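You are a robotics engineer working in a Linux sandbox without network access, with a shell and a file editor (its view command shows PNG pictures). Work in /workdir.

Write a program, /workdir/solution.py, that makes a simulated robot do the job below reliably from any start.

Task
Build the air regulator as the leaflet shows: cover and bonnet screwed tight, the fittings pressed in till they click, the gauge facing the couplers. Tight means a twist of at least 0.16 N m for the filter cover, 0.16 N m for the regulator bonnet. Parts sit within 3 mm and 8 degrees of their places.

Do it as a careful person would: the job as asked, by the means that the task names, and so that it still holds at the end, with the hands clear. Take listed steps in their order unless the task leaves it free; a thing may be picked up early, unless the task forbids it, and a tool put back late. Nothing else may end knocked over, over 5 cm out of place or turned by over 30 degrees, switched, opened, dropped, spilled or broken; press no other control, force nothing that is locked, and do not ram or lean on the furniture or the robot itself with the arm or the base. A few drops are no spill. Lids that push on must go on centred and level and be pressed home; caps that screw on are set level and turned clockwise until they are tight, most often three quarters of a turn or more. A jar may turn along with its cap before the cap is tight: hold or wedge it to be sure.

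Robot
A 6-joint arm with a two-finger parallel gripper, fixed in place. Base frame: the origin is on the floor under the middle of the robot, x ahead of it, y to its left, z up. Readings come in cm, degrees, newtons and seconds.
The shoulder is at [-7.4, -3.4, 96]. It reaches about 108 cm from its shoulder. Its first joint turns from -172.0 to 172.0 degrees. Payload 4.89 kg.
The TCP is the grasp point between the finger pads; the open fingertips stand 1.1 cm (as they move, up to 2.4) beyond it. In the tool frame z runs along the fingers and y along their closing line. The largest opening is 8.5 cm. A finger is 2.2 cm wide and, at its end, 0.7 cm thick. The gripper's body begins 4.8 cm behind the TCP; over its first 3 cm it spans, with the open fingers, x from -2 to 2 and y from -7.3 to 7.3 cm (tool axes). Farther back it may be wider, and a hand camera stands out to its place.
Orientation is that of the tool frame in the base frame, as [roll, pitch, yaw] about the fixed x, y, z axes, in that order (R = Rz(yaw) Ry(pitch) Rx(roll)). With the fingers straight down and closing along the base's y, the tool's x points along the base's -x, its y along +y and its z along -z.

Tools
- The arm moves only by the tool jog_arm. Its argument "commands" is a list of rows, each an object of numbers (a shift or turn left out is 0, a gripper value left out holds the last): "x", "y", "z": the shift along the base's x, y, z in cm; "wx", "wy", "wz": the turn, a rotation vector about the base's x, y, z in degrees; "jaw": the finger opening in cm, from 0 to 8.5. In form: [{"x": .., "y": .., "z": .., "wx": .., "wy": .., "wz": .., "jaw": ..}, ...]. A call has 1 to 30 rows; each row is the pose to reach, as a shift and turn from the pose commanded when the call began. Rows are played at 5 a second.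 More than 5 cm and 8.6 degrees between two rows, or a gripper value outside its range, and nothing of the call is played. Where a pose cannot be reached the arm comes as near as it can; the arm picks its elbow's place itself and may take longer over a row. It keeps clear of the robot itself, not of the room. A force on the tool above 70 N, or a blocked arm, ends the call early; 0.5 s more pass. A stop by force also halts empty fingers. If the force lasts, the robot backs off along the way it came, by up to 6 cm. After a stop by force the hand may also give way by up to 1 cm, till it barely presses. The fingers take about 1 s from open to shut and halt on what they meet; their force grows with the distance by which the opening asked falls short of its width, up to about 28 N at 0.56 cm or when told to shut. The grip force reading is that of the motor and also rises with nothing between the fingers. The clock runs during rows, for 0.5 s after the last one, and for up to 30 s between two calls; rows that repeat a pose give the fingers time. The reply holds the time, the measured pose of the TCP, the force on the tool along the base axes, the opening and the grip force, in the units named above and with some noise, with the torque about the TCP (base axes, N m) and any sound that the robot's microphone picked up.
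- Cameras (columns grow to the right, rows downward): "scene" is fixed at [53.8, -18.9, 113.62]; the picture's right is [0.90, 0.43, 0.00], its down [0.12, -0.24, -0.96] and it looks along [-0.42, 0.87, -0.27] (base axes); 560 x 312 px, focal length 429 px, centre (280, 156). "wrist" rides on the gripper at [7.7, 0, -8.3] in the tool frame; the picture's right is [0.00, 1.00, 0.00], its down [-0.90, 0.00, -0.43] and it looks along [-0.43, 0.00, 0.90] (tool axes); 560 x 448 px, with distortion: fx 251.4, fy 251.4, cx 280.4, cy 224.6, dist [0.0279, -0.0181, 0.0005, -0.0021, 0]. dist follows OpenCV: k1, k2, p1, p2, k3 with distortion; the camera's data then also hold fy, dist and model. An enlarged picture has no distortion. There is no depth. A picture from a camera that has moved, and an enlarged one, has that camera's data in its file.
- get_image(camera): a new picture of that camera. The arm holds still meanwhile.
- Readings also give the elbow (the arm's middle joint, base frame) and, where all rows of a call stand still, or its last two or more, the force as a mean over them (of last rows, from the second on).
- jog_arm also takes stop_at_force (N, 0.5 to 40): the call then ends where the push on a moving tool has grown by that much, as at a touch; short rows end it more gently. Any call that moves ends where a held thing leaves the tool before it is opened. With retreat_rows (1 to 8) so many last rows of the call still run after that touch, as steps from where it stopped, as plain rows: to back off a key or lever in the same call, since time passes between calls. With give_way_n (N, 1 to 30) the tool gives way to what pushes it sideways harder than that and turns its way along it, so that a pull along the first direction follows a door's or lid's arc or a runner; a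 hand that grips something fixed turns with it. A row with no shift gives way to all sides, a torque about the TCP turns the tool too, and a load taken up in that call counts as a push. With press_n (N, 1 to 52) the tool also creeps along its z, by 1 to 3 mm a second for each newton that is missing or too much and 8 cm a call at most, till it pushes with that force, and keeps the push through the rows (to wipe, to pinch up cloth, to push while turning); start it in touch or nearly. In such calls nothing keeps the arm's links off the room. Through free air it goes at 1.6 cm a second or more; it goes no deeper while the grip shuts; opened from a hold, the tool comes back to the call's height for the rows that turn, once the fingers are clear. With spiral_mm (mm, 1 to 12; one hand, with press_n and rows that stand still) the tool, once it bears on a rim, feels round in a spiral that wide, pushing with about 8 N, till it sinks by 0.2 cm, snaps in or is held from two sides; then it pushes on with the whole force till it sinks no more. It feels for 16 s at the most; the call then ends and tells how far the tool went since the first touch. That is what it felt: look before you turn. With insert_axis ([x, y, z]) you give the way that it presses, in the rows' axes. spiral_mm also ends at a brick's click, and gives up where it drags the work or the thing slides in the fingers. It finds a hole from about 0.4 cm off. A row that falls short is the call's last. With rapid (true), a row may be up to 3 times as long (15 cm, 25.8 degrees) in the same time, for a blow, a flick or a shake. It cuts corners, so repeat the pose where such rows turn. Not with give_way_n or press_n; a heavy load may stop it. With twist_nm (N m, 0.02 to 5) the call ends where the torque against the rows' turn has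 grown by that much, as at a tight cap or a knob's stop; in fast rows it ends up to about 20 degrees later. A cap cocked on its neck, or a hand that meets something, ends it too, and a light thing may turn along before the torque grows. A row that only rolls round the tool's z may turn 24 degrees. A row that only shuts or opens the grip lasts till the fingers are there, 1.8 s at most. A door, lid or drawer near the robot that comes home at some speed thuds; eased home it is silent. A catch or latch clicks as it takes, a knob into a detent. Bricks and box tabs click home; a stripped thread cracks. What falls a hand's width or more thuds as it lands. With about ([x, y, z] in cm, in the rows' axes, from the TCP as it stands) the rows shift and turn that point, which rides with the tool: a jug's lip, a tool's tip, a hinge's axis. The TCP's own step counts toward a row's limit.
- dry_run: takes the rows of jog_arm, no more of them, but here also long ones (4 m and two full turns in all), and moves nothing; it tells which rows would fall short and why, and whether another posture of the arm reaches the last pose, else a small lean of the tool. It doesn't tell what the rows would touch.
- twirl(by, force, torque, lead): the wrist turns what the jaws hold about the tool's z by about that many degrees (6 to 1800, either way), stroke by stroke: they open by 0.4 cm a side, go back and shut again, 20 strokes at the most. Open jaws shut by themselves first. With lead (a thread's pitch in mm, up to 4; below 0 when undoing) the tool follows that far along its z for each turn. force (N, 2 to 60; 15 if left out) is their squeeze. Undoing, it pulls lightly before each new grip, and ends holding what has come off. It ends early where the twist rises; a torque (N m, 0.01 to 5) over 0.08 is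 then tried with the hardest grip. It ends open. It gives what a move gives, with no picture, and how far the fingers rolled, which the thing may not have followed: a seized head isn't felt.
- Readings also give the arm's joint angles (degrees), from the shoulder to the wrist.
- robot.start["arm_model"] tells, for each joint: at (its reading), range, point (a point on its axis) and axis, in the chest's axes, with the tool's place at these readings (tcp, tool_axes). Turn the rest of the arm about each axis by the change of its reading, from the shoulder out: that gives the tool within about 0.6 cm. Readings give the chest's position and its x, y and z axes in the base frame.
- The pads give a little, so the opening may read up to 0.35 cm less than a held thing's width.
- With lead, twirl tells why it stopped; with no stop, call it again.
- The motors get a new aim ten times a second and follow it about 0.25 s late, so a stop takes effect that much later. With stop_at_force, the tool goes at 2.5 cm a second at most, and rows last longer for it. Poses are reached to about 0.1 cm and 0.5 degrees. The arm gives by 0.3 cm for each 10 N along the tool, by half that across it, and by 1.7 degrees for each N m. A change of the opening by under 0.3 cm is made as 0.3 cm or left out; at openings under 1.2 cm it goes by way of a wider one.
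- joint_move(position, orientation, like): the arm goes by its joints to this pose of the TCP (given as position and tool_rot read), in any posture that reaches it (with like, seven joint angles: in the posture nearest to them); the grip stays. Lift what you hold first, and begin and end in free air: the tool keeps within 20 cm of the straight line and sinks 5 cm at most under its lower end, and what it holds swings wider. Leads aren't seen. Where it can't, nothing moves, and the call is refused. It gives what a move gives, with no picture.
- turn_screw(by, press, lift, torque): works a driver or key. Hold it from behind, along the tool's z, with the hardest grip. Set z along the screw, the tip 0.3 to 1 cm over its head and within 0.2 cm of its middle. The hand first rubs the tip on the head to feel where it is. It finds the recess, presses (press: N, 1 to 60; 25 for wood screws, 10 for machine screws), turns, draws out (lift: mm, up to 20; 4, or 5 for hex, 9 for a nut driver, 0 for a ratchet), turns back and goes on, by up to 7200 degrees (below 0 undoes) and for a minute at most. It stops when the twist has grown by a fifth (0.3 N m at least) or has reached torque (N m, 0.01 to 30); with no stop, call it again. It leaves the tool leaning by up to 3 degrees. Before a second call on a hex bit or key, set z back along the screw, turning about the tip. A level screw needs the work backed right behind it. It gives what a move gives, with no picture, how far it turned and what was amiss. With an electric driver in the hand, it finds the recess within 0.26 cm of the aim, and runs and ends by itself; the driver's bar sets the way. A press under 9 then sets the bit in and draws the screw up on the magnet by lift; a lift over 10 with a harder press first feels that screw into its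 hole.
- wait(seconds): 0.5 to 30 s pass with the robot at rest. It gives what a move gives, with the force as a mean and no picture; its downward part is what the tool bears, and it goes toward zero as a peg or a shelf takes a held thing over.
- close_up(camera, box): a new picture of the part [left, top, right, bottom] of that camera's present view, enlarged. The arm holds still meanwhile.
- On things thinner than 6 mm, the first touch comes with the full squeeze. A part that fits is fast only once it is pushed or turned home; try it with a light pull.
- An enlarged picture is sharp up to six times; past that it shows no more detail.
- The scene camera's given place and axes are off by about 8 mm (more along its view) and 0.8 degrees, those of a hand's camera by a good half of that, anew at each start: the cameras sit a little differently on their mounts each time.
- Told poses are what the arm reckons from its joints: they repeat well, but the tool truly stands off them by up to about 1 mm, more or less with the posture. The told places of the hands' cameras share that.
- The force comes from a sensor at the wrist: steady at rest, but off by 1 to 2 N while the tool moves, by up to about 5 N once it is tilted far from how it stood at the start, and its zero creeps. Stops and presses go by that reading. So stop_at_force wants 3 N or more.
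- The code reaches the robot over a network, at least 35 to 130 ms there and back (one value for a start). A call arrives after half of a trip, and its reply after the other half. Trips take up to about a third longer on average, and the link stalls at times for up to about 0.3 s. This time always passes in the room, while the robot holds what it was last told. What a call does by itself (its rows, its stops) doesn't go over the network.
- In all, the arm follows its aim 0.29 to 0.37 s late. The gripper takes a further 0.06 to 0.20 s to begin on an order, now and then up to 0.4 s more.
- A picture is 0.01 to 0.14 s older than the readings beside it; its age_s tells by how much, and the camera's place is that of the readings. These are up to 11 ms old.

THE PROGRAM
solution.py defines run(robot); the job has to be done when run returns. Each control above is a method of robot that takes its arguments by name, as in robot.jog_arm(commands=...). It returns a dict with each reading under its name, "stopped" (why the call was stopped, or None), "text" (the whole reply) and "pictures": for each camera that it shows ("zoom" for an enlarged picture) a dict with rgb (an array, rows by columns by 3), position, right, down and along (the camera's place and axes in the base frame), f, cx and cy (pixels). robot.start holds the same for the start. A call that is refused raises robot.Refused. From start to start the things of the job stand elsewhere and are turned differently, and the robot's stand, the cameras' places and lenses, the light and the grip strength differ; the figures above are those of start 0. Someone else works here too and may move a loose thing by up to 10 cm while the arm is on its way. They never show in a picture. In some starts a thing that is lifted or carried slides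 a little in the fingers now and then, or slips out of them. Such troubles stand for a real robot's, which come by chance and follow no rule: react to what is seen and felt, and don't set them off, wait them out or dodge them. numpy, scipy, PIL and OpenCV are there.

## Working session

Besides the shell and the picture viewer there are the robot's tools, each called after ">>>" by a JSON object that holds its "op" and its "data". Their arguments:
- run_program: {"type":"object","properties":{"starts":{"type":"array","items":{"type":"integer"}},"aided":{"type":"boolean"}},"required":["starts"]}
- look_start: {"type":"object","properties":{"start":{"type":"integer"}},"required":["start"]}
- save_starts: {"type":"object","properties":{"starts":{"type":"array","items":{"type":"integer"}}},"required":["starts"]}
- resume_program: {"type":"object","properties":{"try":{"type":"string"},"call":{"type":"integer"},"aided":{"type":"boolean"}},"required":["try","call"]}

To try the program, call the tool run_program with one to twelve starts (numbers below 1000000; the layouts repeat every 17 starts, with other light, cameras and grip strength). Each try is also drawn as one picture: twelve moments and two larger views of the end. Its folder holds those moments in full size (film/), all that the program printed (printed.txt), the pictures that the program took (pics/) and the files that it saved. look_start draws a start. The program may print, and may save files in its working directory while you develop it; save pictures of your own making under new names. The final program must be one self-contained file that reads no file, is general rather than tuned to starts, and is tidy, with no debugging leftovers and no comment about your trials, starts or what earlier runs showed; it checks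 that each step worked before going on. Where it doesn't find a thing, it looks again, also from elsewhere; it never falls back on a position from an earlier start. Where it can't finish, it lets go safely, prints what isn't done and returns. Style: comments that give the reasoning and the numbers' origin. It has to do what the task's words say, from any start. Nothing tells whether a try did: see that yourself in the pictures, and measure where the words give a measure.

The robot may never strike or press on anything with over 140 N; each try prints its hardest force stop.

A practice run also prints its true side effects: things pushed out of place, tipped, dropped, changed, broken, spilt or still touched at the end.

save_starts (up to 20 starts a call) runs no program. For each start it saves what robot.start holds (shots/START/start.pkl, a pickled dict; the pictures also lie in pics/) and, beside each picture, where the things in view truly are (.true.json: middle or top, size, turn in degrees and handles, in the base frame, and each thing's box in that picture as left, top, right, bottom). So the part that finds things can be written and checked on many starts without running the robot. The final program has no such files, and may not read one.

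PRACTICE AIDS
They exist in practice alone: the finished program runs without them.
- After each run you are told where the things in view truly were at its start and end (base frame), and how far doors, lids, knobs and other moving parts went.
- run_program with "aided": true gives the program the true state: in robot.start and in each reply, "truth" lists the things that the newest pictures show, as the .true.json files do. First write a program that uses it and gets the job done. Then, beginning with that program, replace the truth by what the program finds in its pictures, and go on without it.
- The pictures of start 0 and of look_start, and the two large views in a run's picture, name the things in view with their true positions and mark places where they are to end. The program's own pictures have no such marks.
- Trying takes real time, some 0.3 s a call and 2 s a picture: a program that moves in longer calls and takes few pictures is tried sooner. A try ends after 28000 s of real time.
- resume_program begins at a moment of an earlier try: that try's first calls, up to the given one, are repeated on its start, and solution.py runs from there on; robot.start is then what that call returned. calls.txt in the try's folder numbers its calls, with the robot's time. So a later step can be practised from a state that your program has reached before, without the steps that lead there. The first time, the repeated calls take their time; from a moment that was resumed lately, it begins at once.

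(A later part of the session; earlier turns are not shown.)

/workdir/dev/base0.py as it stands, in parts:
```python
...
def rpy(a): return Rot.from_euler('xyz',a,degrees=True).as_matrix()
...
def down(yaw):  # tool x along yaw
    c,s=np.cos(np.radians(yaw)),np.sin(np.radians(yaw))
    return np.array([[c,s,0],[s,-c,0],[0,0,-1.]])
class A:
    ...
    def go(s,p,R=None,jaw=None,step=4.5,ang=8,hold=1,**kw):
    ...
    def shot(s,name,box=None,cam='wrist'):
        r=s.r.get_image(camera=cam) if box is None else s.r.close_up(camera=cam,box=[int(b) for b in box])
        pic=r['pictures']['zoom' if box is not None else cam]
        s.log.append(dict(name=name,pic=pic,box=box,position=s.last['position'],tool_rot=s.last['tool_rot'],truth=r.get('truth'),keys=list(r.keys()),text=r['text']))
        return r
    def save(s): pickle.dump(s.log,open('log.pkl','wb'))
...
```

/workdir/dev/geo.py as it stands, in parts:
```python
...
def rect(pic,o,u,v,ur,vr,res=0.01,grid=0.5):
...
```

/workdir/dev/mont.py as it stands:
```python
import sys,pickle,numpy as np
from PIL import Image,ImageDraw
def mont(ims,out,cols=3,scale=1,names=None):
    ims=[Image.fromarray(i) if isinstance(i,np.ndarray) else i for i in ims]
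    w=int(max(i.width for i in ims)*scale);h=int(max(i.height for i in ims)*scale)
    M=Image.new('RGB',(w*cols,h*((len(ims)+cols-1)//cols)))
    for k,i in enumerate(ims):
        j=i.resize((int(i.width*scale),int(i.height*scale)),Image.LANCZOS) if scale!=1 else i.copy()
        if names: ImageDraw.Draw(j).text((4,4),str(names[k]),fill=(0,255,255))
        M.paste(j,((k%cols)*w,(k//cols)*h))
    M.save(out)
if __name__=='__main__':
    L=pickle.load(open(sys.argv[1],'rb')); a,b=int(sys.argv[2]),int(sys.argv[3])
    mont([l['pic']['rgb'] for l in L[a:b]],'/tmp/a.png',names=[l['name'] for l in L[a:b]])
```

View /tmp/a.png

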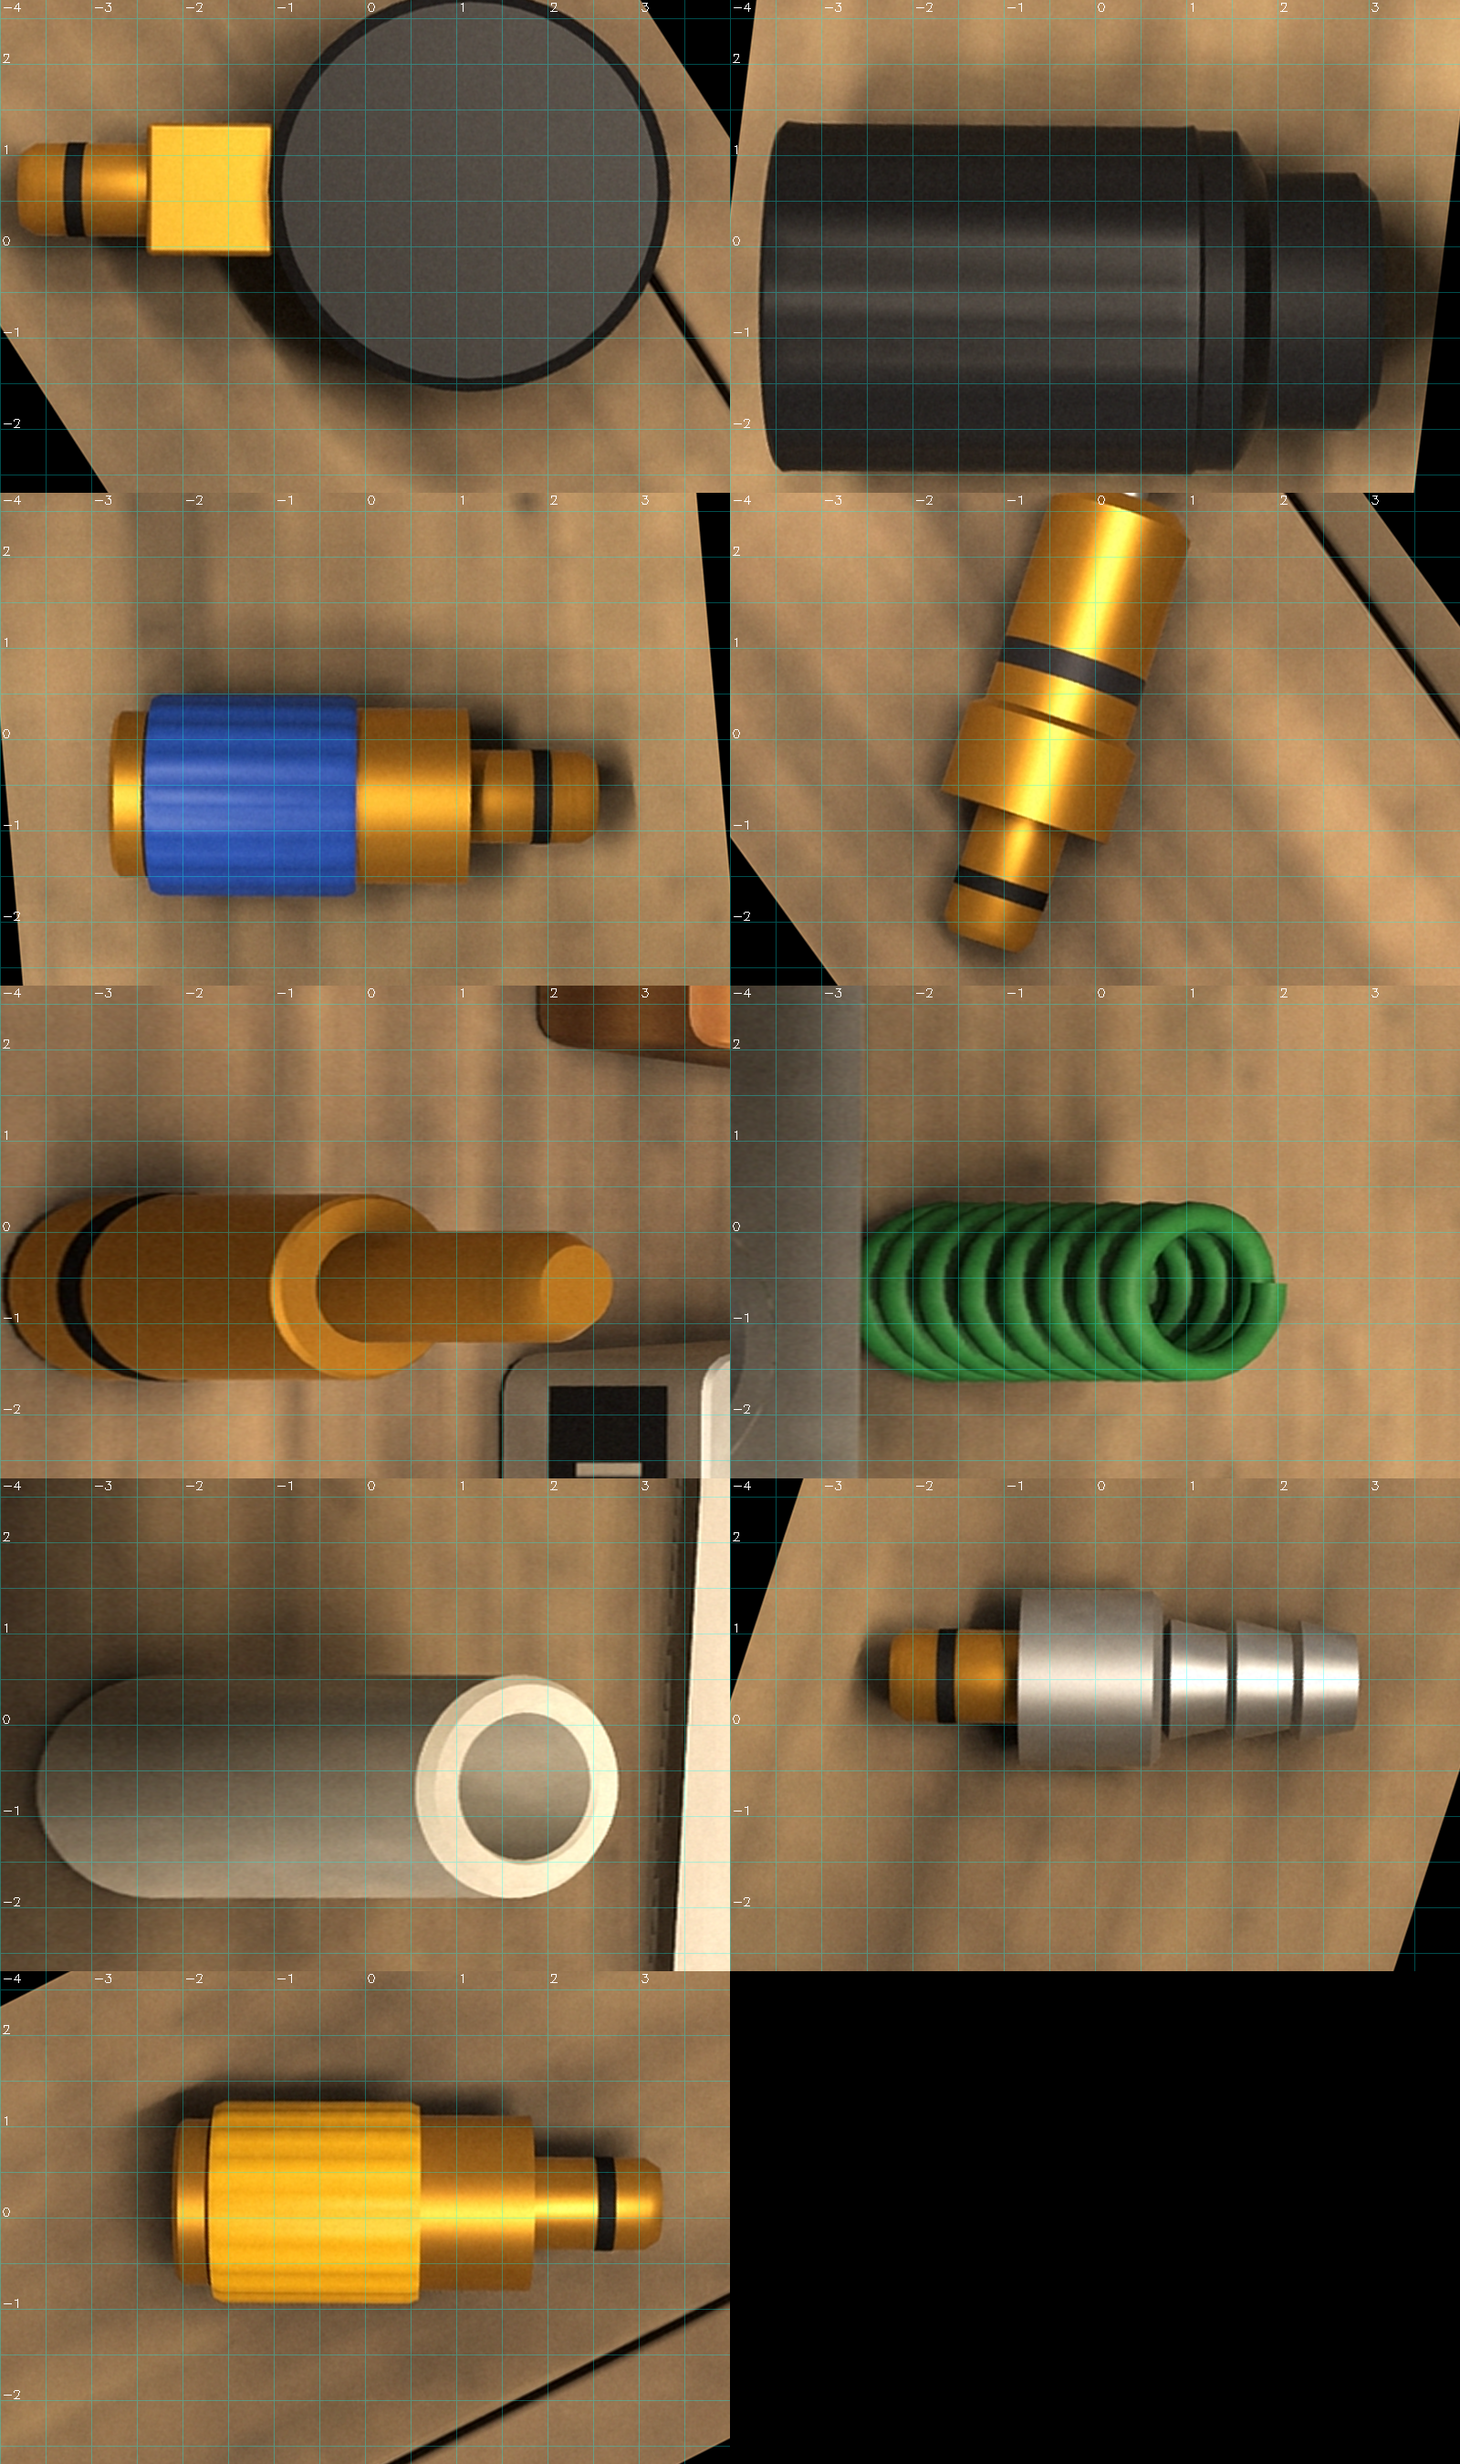

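```bash
cd /workdir/dev; python3 - <<'E'
from geo import *
from mont import mont
L=pickle.load(open('../runs/004_start7/log.pkl','rb'))
ims=[rect(L[1]['pic'],[56,25,77],[0,-1,0],[1,0,0],(-11.5,11.5),(-6,6),res=0.016,grid=1),rect(L[5]['pic'],[56,25,77],[0,-1,0],[1,0,0],(-11.5,11.5),(-6,6),res=0.016,grid=1),rect(L[6]['pic'],[54,2.5,76.2],[0,-1,0],[1,0,0],(-11.5,11.5),(-3.5,3.5),res=0.016,grid=1)]
cv2.imwrite('/tmp/a.png',np.vstack(ims)[...,::-1])
E
```

```text
(no output)
```

View /tmp/a.png

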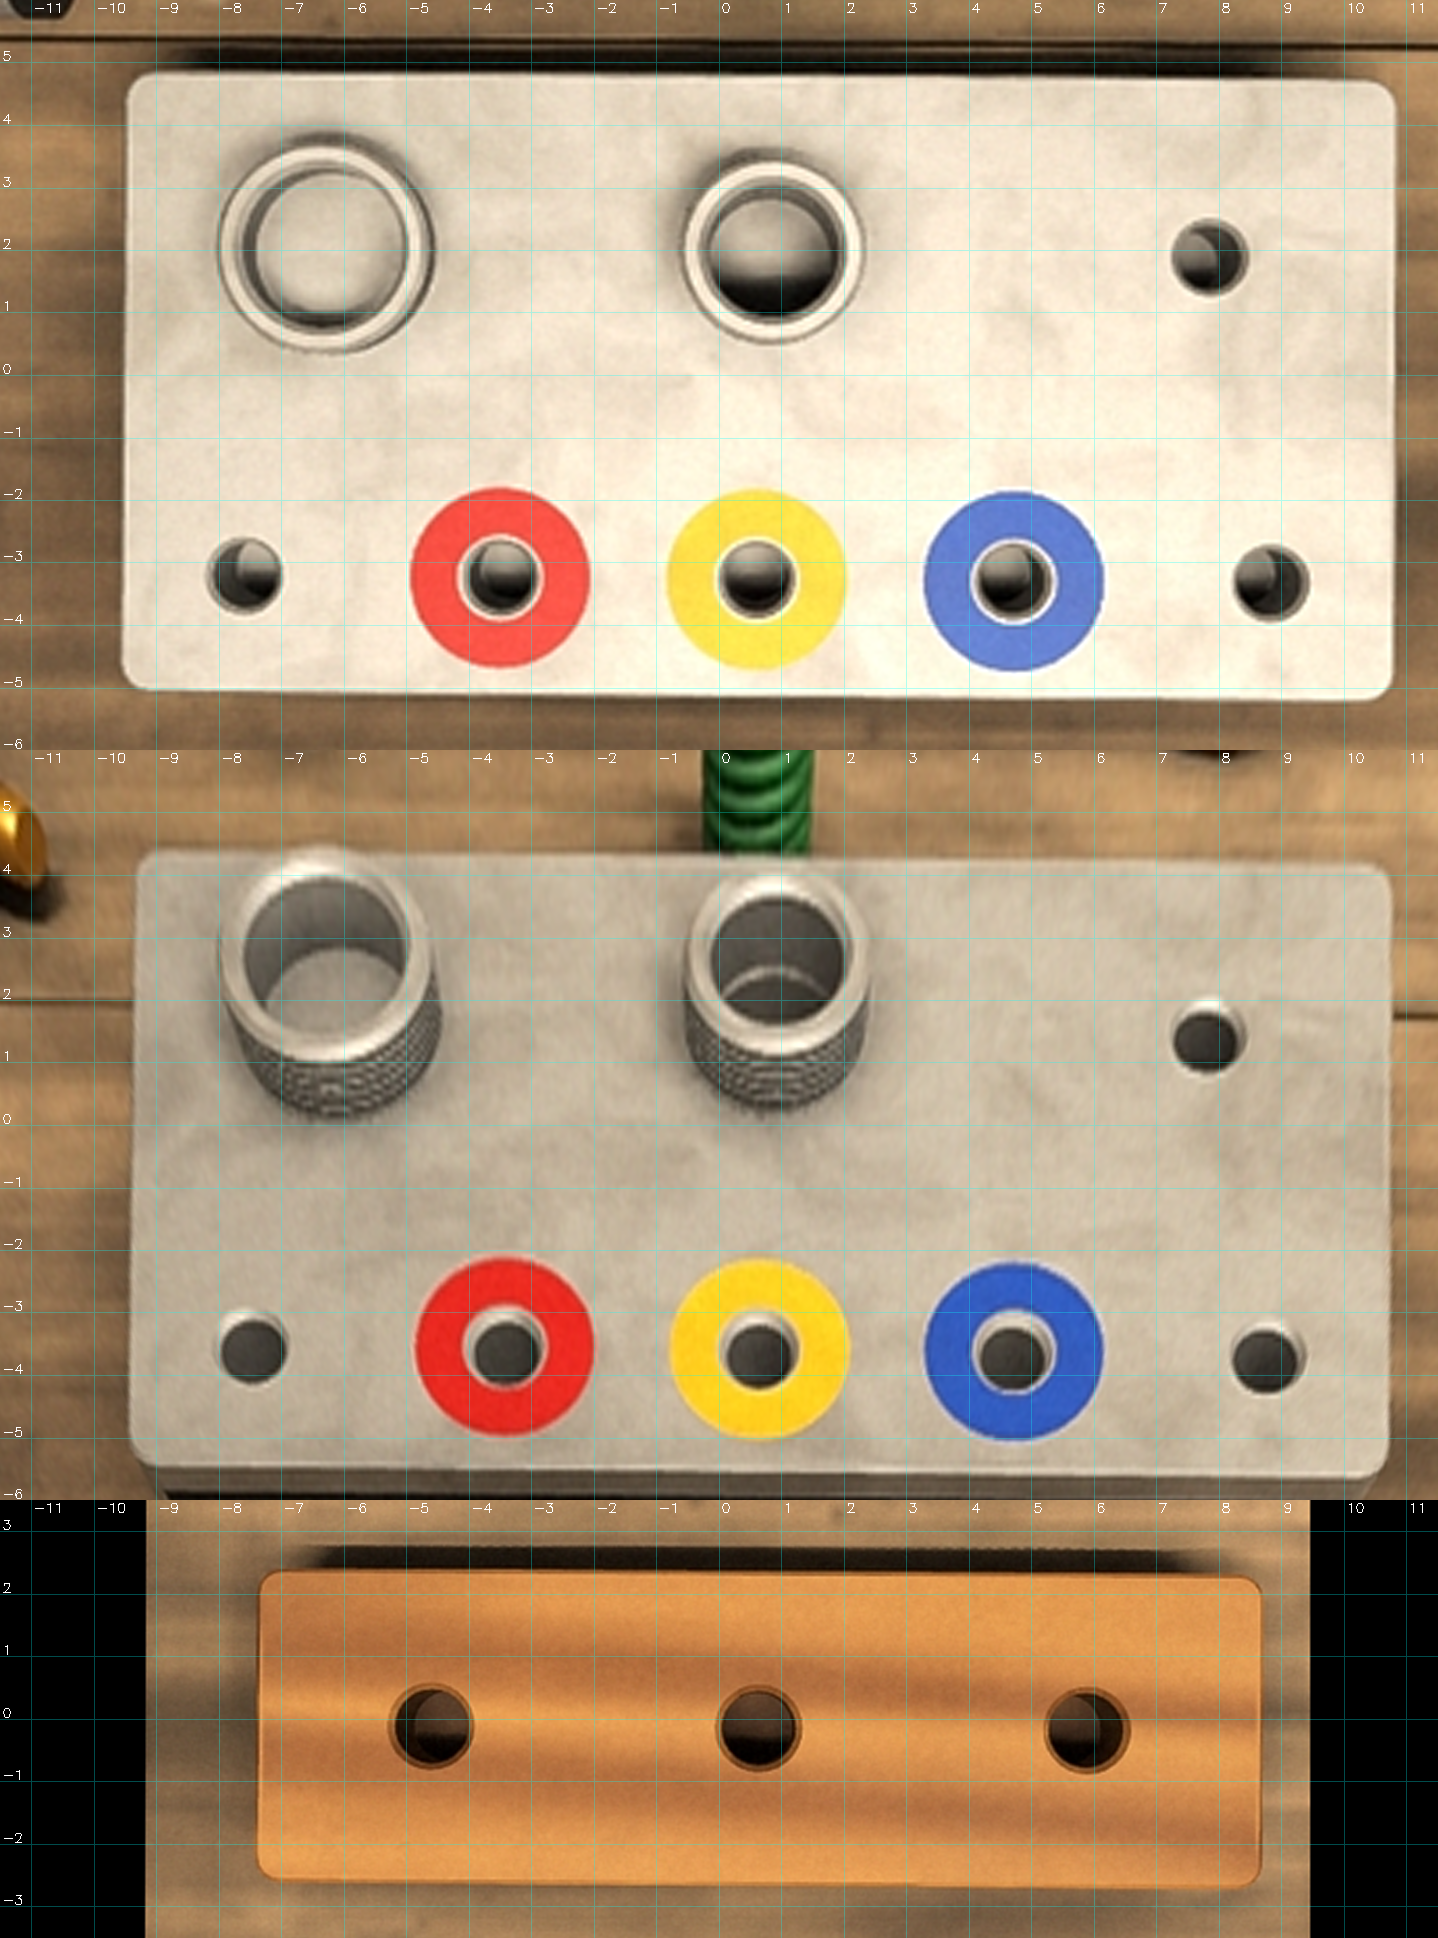

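```bash
cd /workdir/dev && cat > t2.py <<'E'
def proj(pic,P):
    d=np.asarray(P,float)-pic['position']; z=d@pic['along']
    return np.array([pic['cx']+pic['f']*(d@pic['right'])/z,pic['cy']+pic['f']*(d@pic['down'])/z])
def run(robot):
    a=A(robot)
    sc=robot.start['pictures']['scene']
    P=np.array([50,10,86.])
    v=P-sc['position']; az=np.degrees(np.arctan2(v[1],v[0]))
    def pic(n,P,w=130):
        c=proj(sc,P); a.shot(n,[c[0]-w,c[1]-w*.557,c[0]+w,c[1]+w*.557],'scene')
    P=np.array([50,10,97.])
    a.go(P,down(az+90),hold=2); pic('side',P+[0,0,5],120)
    a.go(P,down(az+180),hold=2); pic('front',P+[0,0,5],120)
    a.go(P,jaw=2.2,hold=5); pic('front22',P+[0,0,3],70)
    a.go(P,jaw=4.5,hold=5); pic('front45',P+[0,0,3],70)
    a.go(P-[0,0,10],down(az+90),hold=2); pic('side',P+[0,0,6],200)
    for jaw in (8.5,4.4,2.2,0):
        a.go([42,5,79],down(180),jaw=jaw,hold=6)
        print('before',a.last['position'],a.last['wrist_force'],a.last['finger_gap'],a.last['grip_force'])
        r=a.go([42,5,74.5],step=.25,stop_at_force=4)
        print(r['text'])
        r=robot.wait(seconds=.5); print(jaw,r['position'],r['wrist_force'])
        for k in range(3):
            r=robot.jog_arm(commands=[{'z':-.15}]*3); print(jaw,r['position'],r['wrist_force'],r['wrist_torque'],r['finger_gap'])
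        r=robot.jog_arm(commands=[{'z':2}]*3)
        a.p=np.array(r['position']); a.R=rpy(r['tool_rot'])
    a.save()
E
cat base0.py t2.py > ../solution.py
```

```text
(no output)
```

>>> {"op": "run_program", "data": {"starts": [7]}}

```text
start 7: the program crashed; ended at 14 s after 10 calls; force stops 0; side effects: none; picture: runs/005_start7/film.png
truly, at the start (base frame, cm): filter element middle [75.8, 27.8, 76.0], turned -136.0 degrees; valve plunger middle [46.4, 36.2, 76.5], turned -175.0 degrees; coil spring middle [64.1, 25.1, 75.5], turned 5.0 degrees; hose nipple middle [69.0, 33.9, 74.9], turned -162.0 degrees; red coupler middle [75.7, 47.9, 75.1], turned -163.0 degrees; yellow coupler middle [64.5, 40.1, 75.1], turned -117.0 degrees; blue coupler middle [69.2, 16.4, 75.1], turned -5.0 degrees; safety valve middle [44.0, 19.8, 74.9], turned 144.0 degrees; pressure gauge middle [64.4, 5.7, 75.1], turned -123.0 degrees; filter cover middle [73.6, 41.1, 76.1], turned -42.0 degrees; regulator bonnet middle [74.1, 8.8, 75.9], turned 7.0 degrees; regulator block middle [56.0, 25.0, 75.9], turned -90.0 degrees; wooden stand middle [54.0, 2.5, 75.1], turned -90.0 degrees; leaflet middle [91.5, 22.6, 87.3], turned -93.0 degrees; wooden stand middle [54.0, 47.5, 75.1], turned -90.0 degrees
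truly, at the end (base frame, cm): filter element middle [75.8, 27.8, 76.0], turned -136.0 degrees; valve plunger middle [46.4, 36.2, 76.5], turned -175.0 degrees; coil spring middle [64.1, 25.1, 75.5], turned 5.0 degrees; red coupler middle [75.7, 47.9, 75.1], turned -163.0 degrees; yellow coupler middle [64.5, 40.1, 75.1], turned -117.0 degrees; blue coupler middle [69.2, 16.4, 75.1], turned -5.0 degrees; safety valve middle [44.0, 19.8, 74.9], turned 144.0 degrees; pressure gauge middle [64.4, 5.7, 75.1], turned -123.0 degrees; filter cover middle [73.6, 41.1, 76.1], turned -42.0 degrees; regulator bonnet middle [74.1, 8.8, 75.9], turned 7.0 degrees; wooden stand middle [54.0, 2.5, 75.1], turned -90.0 degrees; regulator block middle [56.0, 25.0, 75.9], turned -90.0 degrees; wooden stand middle [54.0, 47.5, 75.1], turned -90.0 degrees; leaflet middle [91.5, 22.6, 87.3], turned -93.0 degrees
Traceback (most recent call last):
  File "solution.py", line 50, in run
    a.go(P-[0,0,10],down(az+90),hold=2); pic('side',P+[0,0,6],200)
                                         ~~~^^^^^^^^^^^^^^^^^^^^^^
  File "solution.py", line 44, in pic
    c=proj(sc,P); a.shot(n,[c[0]-w,c[1]-w*.557,c[0]+w,c[1]+w*.557],'scene')
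                  ~~~~~~^^^^^^^^^^^^^^^^^^^^^^^^^^^^^^^^^^^^^^^^^^^^^^^^^^^
  File "solution.py", line 29, in shot
    r=s.r.get_image(camera=cam) if box is None else s.r.close_up(camera=cam,box=[int(b) for b in box])
                                                    ~~~~~~~~~~~~^^^^^^^^^^^^^^^^^^^^^^^^^^^^^^^^^^^^^^
Refused: -16 is not a number from 0 to 312
```

```bash
cd /workdir; d=$(ls -d runs/*|tail -1); grep -v -e elbow -e chest -e joint $d/printed.txt | head -80; cd dev; python3 - <<E
from geo import *
from mont import mont
from base0 import rpy
L=pickle.load(open('../$d/log.pkl','rb'))
ims=[]
for l in L:
    R=rpy(l['tool_rot']); u=R[:,0] if l['name']=='side' else R[:,1]
    k=2 if l is L[-1] else 1
    ims.append(rect(l['pic'],l['position'],u,-R[:,2],(-12*k,12*k),(-4*k,16*k),res=0.035*k,grid=1*k))
mont(ims,'/tmp/a.png',cols=3)
E
```

```text
Traceback (most recent call last):
  File "solution.py", line 50, in run
    a.go(P-[0,0,10],down(az+90),hold=2); pic('side',P+[0,0,6],200)
                                         ~~~^^^^^^^^^^^^^^^^^^^^^^
  File "solution.py", line 44, in pic
    c=proj(sc,P); a.shot(n,[c[0]-w,c[1]-w*.557,c[0]+w,c[1]+w*.557],'scene')
                  ~~~~~~^^^^^^^^^^^^^^^^^^^^^^^^^^^^^^^^^^^^^^^^^^^^^^^^^^^
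  File "solution.py", line 29, in shot
    r=s.r.get_image(camera=cam) if box is None else s.r.close_up(camera=cam,box=[int(b) for b in box])
                                                    ~~~~~~~~~~~~^^^^^^^^^^^^^^^^^^^^^^^^^^^^^^^^^^^^^^
Refused: -16 is not a number from 0 to 312Traceback (most recent call last):
  File "<stdin>", line 4, in <module>
FileNotFoundError: [Errno 2] No such file or directory: '../runs/005_start7/log.pkl'
```

View /tmp/a.png

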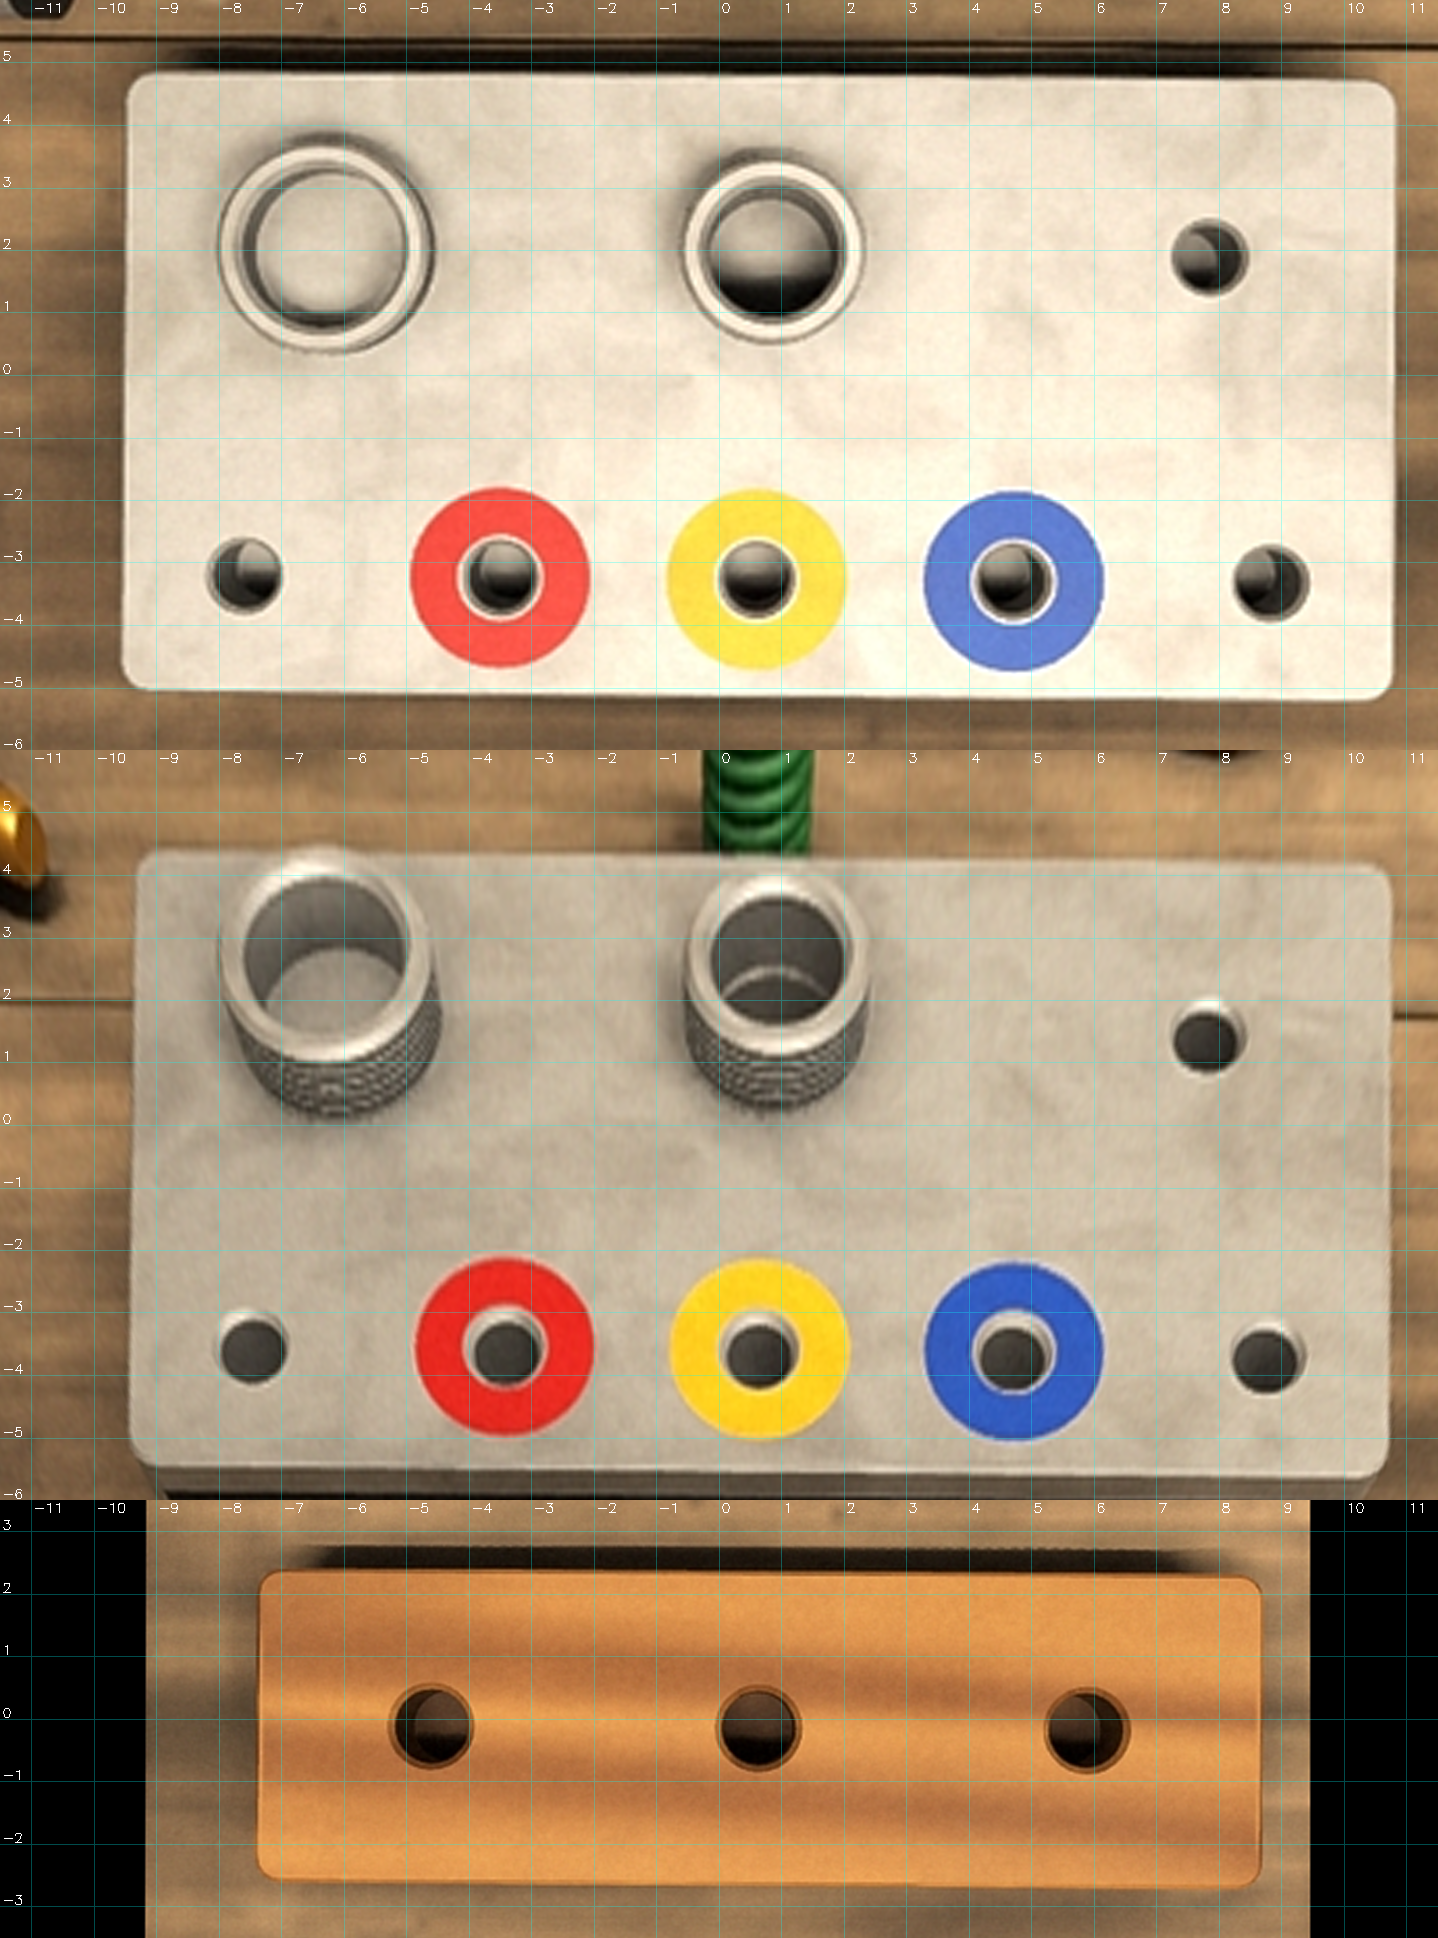

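```bash
cd /workdir/dev && python3 - <<'E'
s=open('t2.py').read()
s=s.replace("[c[0]-w,c[1]-w*.557,c[0]+w,c[1]+w*.557]","np.clip([c[0]-w,c[1]-w*.557,c[0]+w,c[1]+w*.557],0,[560,312,560,312])")
open('t2.py','w').write(s)
E
cat base0.py t2.py > ../solution.py
```

```text
(no output)
```

>>> {"op": "run_program", "data": {"starts": [7], "aided": true}}

```text
start 7: the program ran to its end; ended at 61 s after 38 calls; force stops 0; side effects: none; picture: runs/006_start7/film.png
truly, at the start (base frame, cm): filter element middle [75.8, 27.8, 76.0], turned -136.0 degrees; valve plunger middle [46.4, 36.2, 76.5], turned -175.0 degrees; coil spring middle [64.1, 25.1, 75.5], turned 5.0 degrees; hose nipple middle [69.0, 33.9, 74.9], turned -162.0 degrees; red coupler middle [75.7, 47.9, 75.1], turned -163.0 degrees; yellow coupler middle [64.5, 40.1, 75.1], turned -117.0 degrees; blue coupler middle [69.2, 16.4, 75.1], turned -5.0 degrees; safety valve middle [44.0, 19.8, 74.9], turned 144.0 degrees; pressure gauge middle [64.4, 5.7, 75.1], turned -123.0 degrees; filter cover middle [73.6, 41.1, 76.1], turned -42.0 degrees; regulator bonnet middle [74.1, 8.8, 75.9], turned 7.0 degrees; regulator block middle [56.0, 25.0, 75.9], turned -90.0 degrees; wooden stand middle [54.0, 2.5, 75.1], turned -90.0 degrees; leaflet middle [91.5, 22.6, 87.3], turned -93.0 degrees; wooden stand middle [54.0, 47.5, 75.1], turned -90.0 degrees
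truly, at the end (base frame, cm): filter element middle [75.8, 27.8, 76.0], turned -136.0 degrees; valve plunger middle [46.4, 36.2, 76.5], turned -175.0 degrees; coil spring middle [64.1, 25.1, 75.5], turned 5.0 degrees; hose nipple middle [69.0, 33.9, 74.9], turned -162.0 degrees; red coupler middle [75.7, 47.9, 75.1], turned -163.0 degrees; yellow coupler middle [64.5, 40.1, 75.1], turned -117.0 degrees; blue coupler middle [69.2, 16.4, 75.1], turned -5.0 degrees; safety valve middle [44.0, 19.8, 74.9], turned 144.0 degrees; pressure gauge middle [64.4, 5.7, 75.1], turned -123.0 degrees; filter cover middle [73.6, 41.1, 76.1], turned -42.0 degrees; regulator bonnet middle [74.1, 8.8, 75.9], turned 7.0 degrees; wooden stand middle [54.0, 2.5, 75.1], turned -90.0 degrees; regulator block middle [56.0, 25.0, 75.9], turned -90.0 degrees; wooden stand middle [54.0, 47.5, 75.1], turned -90.0 degrees
1, 96.01]
chest axes: [[1.0, 0.0, 0.0], [0.0, 1.0, 0.0], [0.0, 0.0, 1.0]]
stopped in row 14: the force on the tool changed by as much as was asked; the commanded pose now lies on the row's line, as far along as the tool got
4.4 [41.95, 5.02, 76.21] [-0.3, 0.7, 1.4]
4.4 [41.95, 5.02, 76.19] [-1.1, 0.9, 6.9] [-0.13, 0.03, -0.01] 4.44
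4.4 [41.95, 5.01, 76.18] [-1.8, 0.8, 9.9] [-0.09, 0.05, -0.01] 4.49
4.4 [41.95, 4.99, 76.18] [-2.6, 0.9, 12.7] [-0.09, 0.03, 0.01] 4.49
before [41.98, 5.01, 79.01] [0.2, 0.4, -0.2] 2.23 0.1
stop stopped in row 13: the force on the tool changed by as much as was asked; the commanded pose now lies on the row's line, as far along as the tool got
time: 43.9
position: [42.03, 5.0, 76.4]
tool_rot: [-179.8, -0.1, -180.0]
wrist_force: [-0.2, -0.1, 1.1]
wrist_torque: [0.02, -0.05, 0.02]
finger_gap: 2.23
grip_force: 0.0
joint angles: [-13.6, 13.7, 0.0, 145.7, 159.3, 90.2, -13.6]
elbow: [15.9, -1.68, 137.29]
joints allow a turn about the tool's z of: [180.0, -160.0]
chest position: [0.0, -0.01, 96.01]
chest axes: [[1.0, 0.0, 0.0], [0.0, 1.0, 0.0], [0.0, 0.0, 1.0]]
stopped in row 13: the force on the tool changed by as much as was asked; the commanded pose now lies on the row's line, as far along as the tool got
2.2 [42.03, 5.0, 76.4] [-0.2, 0.0, 0.9]
2.2 [42.03, 5.0, 76.39] [-1.0, -0.1, 3.5] [0.03, -0.06, 0.03] 2.23
2.2 [42.03, 4.99, 76.39] [-2.1, 0.0, 9.6] [0.05, -0.02, 0.03] 2.23
2.2 [42.03, 4.99, 76.38] [-2.7, 0.1, 12.7] [0.07, 0.02, 0.03] 2.23
before [41.98, 4.98, 79.03] [-0.2, -0.2, -0.1] 0.0 25.8
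stop stopped in row 13: the force on the tool changed by as much as was asked; the commanded pose now lies on the row's line, as far along as the tool got
time: 55.2
position: [42.09, 5.03, 76.37]
tool_rot: [179.8, 0.1, 180.0]
wrist_force: [-0.5, 0.1, 0.4]
wrist_torque: [0.01, -0.05, 0.02]
finger_gap: 0.0
grip_force: 26.2
joint angles: [-13.8, 13.7, 0.0, 145.8, 159.5, 89.8, -13.8]
elbow: [15.99, -1.69, 137.29]
joints allow a turn about the tool's z of: [180.0, -160.0]
chest position: [0.0, -0.01, 96.01]
chest axes: [[1.0, 0.0, 0.0], [0.0, 1.0, 0.0], [0.0, 0.0, 1.0]]
stopped in row 13: the force on the tool changed by as much as was asked; the commanded pose now lies on the row's line, as far along as the tool got
0 [42.09, 5.03, 76.37] [-0.6, 0.1, 0.4]
0 [42.09, 5.03, 76.37] [-1.3, 0.1, 2.9] [0.02, -0.07, 0.01] 0.0
0 [42.09, 5.03, 76.36] [-2.0, 0.4, 9.3] [0.05, 0.04, -0.01] 0.0
0 [42.09, 5.03, 76.36] [-2.6, 0.6, 12.2] [0.04, 0.05, 0.01] 0.0
```

```bash
cd /workdir; d=$(ls -d runs/*|tail -1); grep -v -e elbow -e chest -e joint -e torque: -e tool_rot $d/printed.txt | head -80; cd dev; python3 - <<E
from geo import *
from mont import mont
from base0 import rpy
L=pickle.load(open('../$d/log.pkl','rb'))
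ims=[]
for l in L:
    R=rpy(l['tool_rot']); u=R[:,0] if l['name']=='side' else R[:,1]
    k=2 if l is L[-1] else 1
    im=rect(l['pic'],l['position'],u,-R[:,2],(-12*k,12*k),(-4*k,16*k),res=0.035*k,grid=1*k)
    ims.append((255*(im/255)**.6).astype(np.uint8))
mont(ims,'/tmp/a.png',cols=3)
E
```

```text
before [41.98, 5.01, 79.04] [-0.2, 0.0, 0.3] 8.51 0.1
stop stopped in row 18: the force on the tool changed by as much as was asked; the commanded pose now lies on the row's line, as far along as the tool got
time: 21.2
position: [42.04, 5.02, 75.08]
wrist_force: [-0.5, 0.2, 1.8]
finger_gap: 8.51
grip_force: 0.1
stopped in row 18: the force on the tool changed by as much as was asked; the commanded pose now lies on the row's line, as far along as the tool got
8.5 [42.04, 5.02, 75.09] [0.2, 0.0, 1.5]
8.5 [42.04, 5.02, 75.07] [-1.4, 0.1, 6.4] [0.04, -0.06, 0.01] 8.51
8.5 [42.04, 5.02, 75.07] [-1.9, 0.3, 9.8] [0.04, -0.01, 0.01] 8.56
8.5 [42.04, 5.02, 75.07] [-2.9, 0.5, 12.5] [0.04, -0.05, 0.0] 8.56
before [42.01, 5.02, 79.05] [-0.1, -0.1, -0.2] 4.44 0.0
stop stopped in row 14: the force on the tool changed by as much as was asked; the commanded pose now lies on the row's line, as far along as the tool got
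time: 32.7
position: [41.95, 5.02, 76.2]
wrist_force: [0.5, 0.4, 1.6]
finger_gap: 4.44
grip_force: 0.2
stopped in row 14: the force on the tool changed by as much as was asked; the commanded pose now lies on the row's line, as far along as the tool got
4.4 [41.95, 5.02, 76.21] [-0.3, 0.7, 1.4]
4.4 [41.95, 5.02, 76.19] [-1.1, 0.9, 6.9] [-0.13, 0.03, -0.01] 4.44
4.4 [41.95, 5.01, 76.18] [-1.8, 0.8, 9.9] [-0.09, 0.05, -0.01] 4.49
4.4 [41.95, 4.99, 76.18] [-2.6, 0.9, 12.7] [-0.09, 0.03, 0.01] 4.49
before [41.98, 5.01, 79.01] [0.2, 0.4, -0.2] 2.23 0.1
stop stopped in row 13: the force on the tool changed by as much as was asked; the commanded pose now lies on the row's line, as far along as the tool got
time: 43.9
position: [42.03, 5.0, 76.4]
wrist_force: [-0.2, -0.1, 1.1]
finger_gap: 2.23
grip_force: 0.0
stopped in row 13: the force on the tool changed by as much as was asked; the commanded pose now lies on the row's line, as far along as the tool got
2.2 [42.03, 5.0, 76.4] [-0.2, 0.0, 0.9]
2.2 [42.03, 5.0, 76.39] [-1.0, -0.1, 3.5] [0.03, -0.06, 0.03] 2.23
2.2 [42.03, 4.99, 76.39] [-2.1, 0.0, 9.6] [0.05, -0.02, 0.03] 2.23
2.2 [42.03, 4.99, 76.38] [-2.7, 0.1, 12.7] [0.07, 0.02, 0.03] 2.23
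before [41.98, 4.98, 79.03] [-0.2, -0.2, -0.1] 0.0 25.8
stop stopped in row 13: the force on the tool changed by as much as was asked; the commanded pose now lies on the row's line, as far along as the tool got
time: 55.2
position: [42.09, 5.03, 76.37]
wrist_force: [-0.5, 0.1, 0.4]
finger_gap: 0.0
grip_force: 26.2
stopped in row 13: the force on the tool changed by as much as was asked; the commanded pose now lies on the row's line, as far along as the tool got
0 [42.09, 5.03, 76.37] [-0.6, 0.1, 0.4]
0 [42.09, 5.03, 76.37] [-1.3, 0.1, 2.9] [0.02, -0.07, 0.01] 0.0
0 [42.09, 5.03, 76.36] [-2.0, 0.4, 9.3] [0.05, 0.04, -0.01] 0.0
0 [42.09, 5.03, 76.36] [-2.6, 0.6, 12.2] [0.04, 0.05, 0.01] 0.0
```

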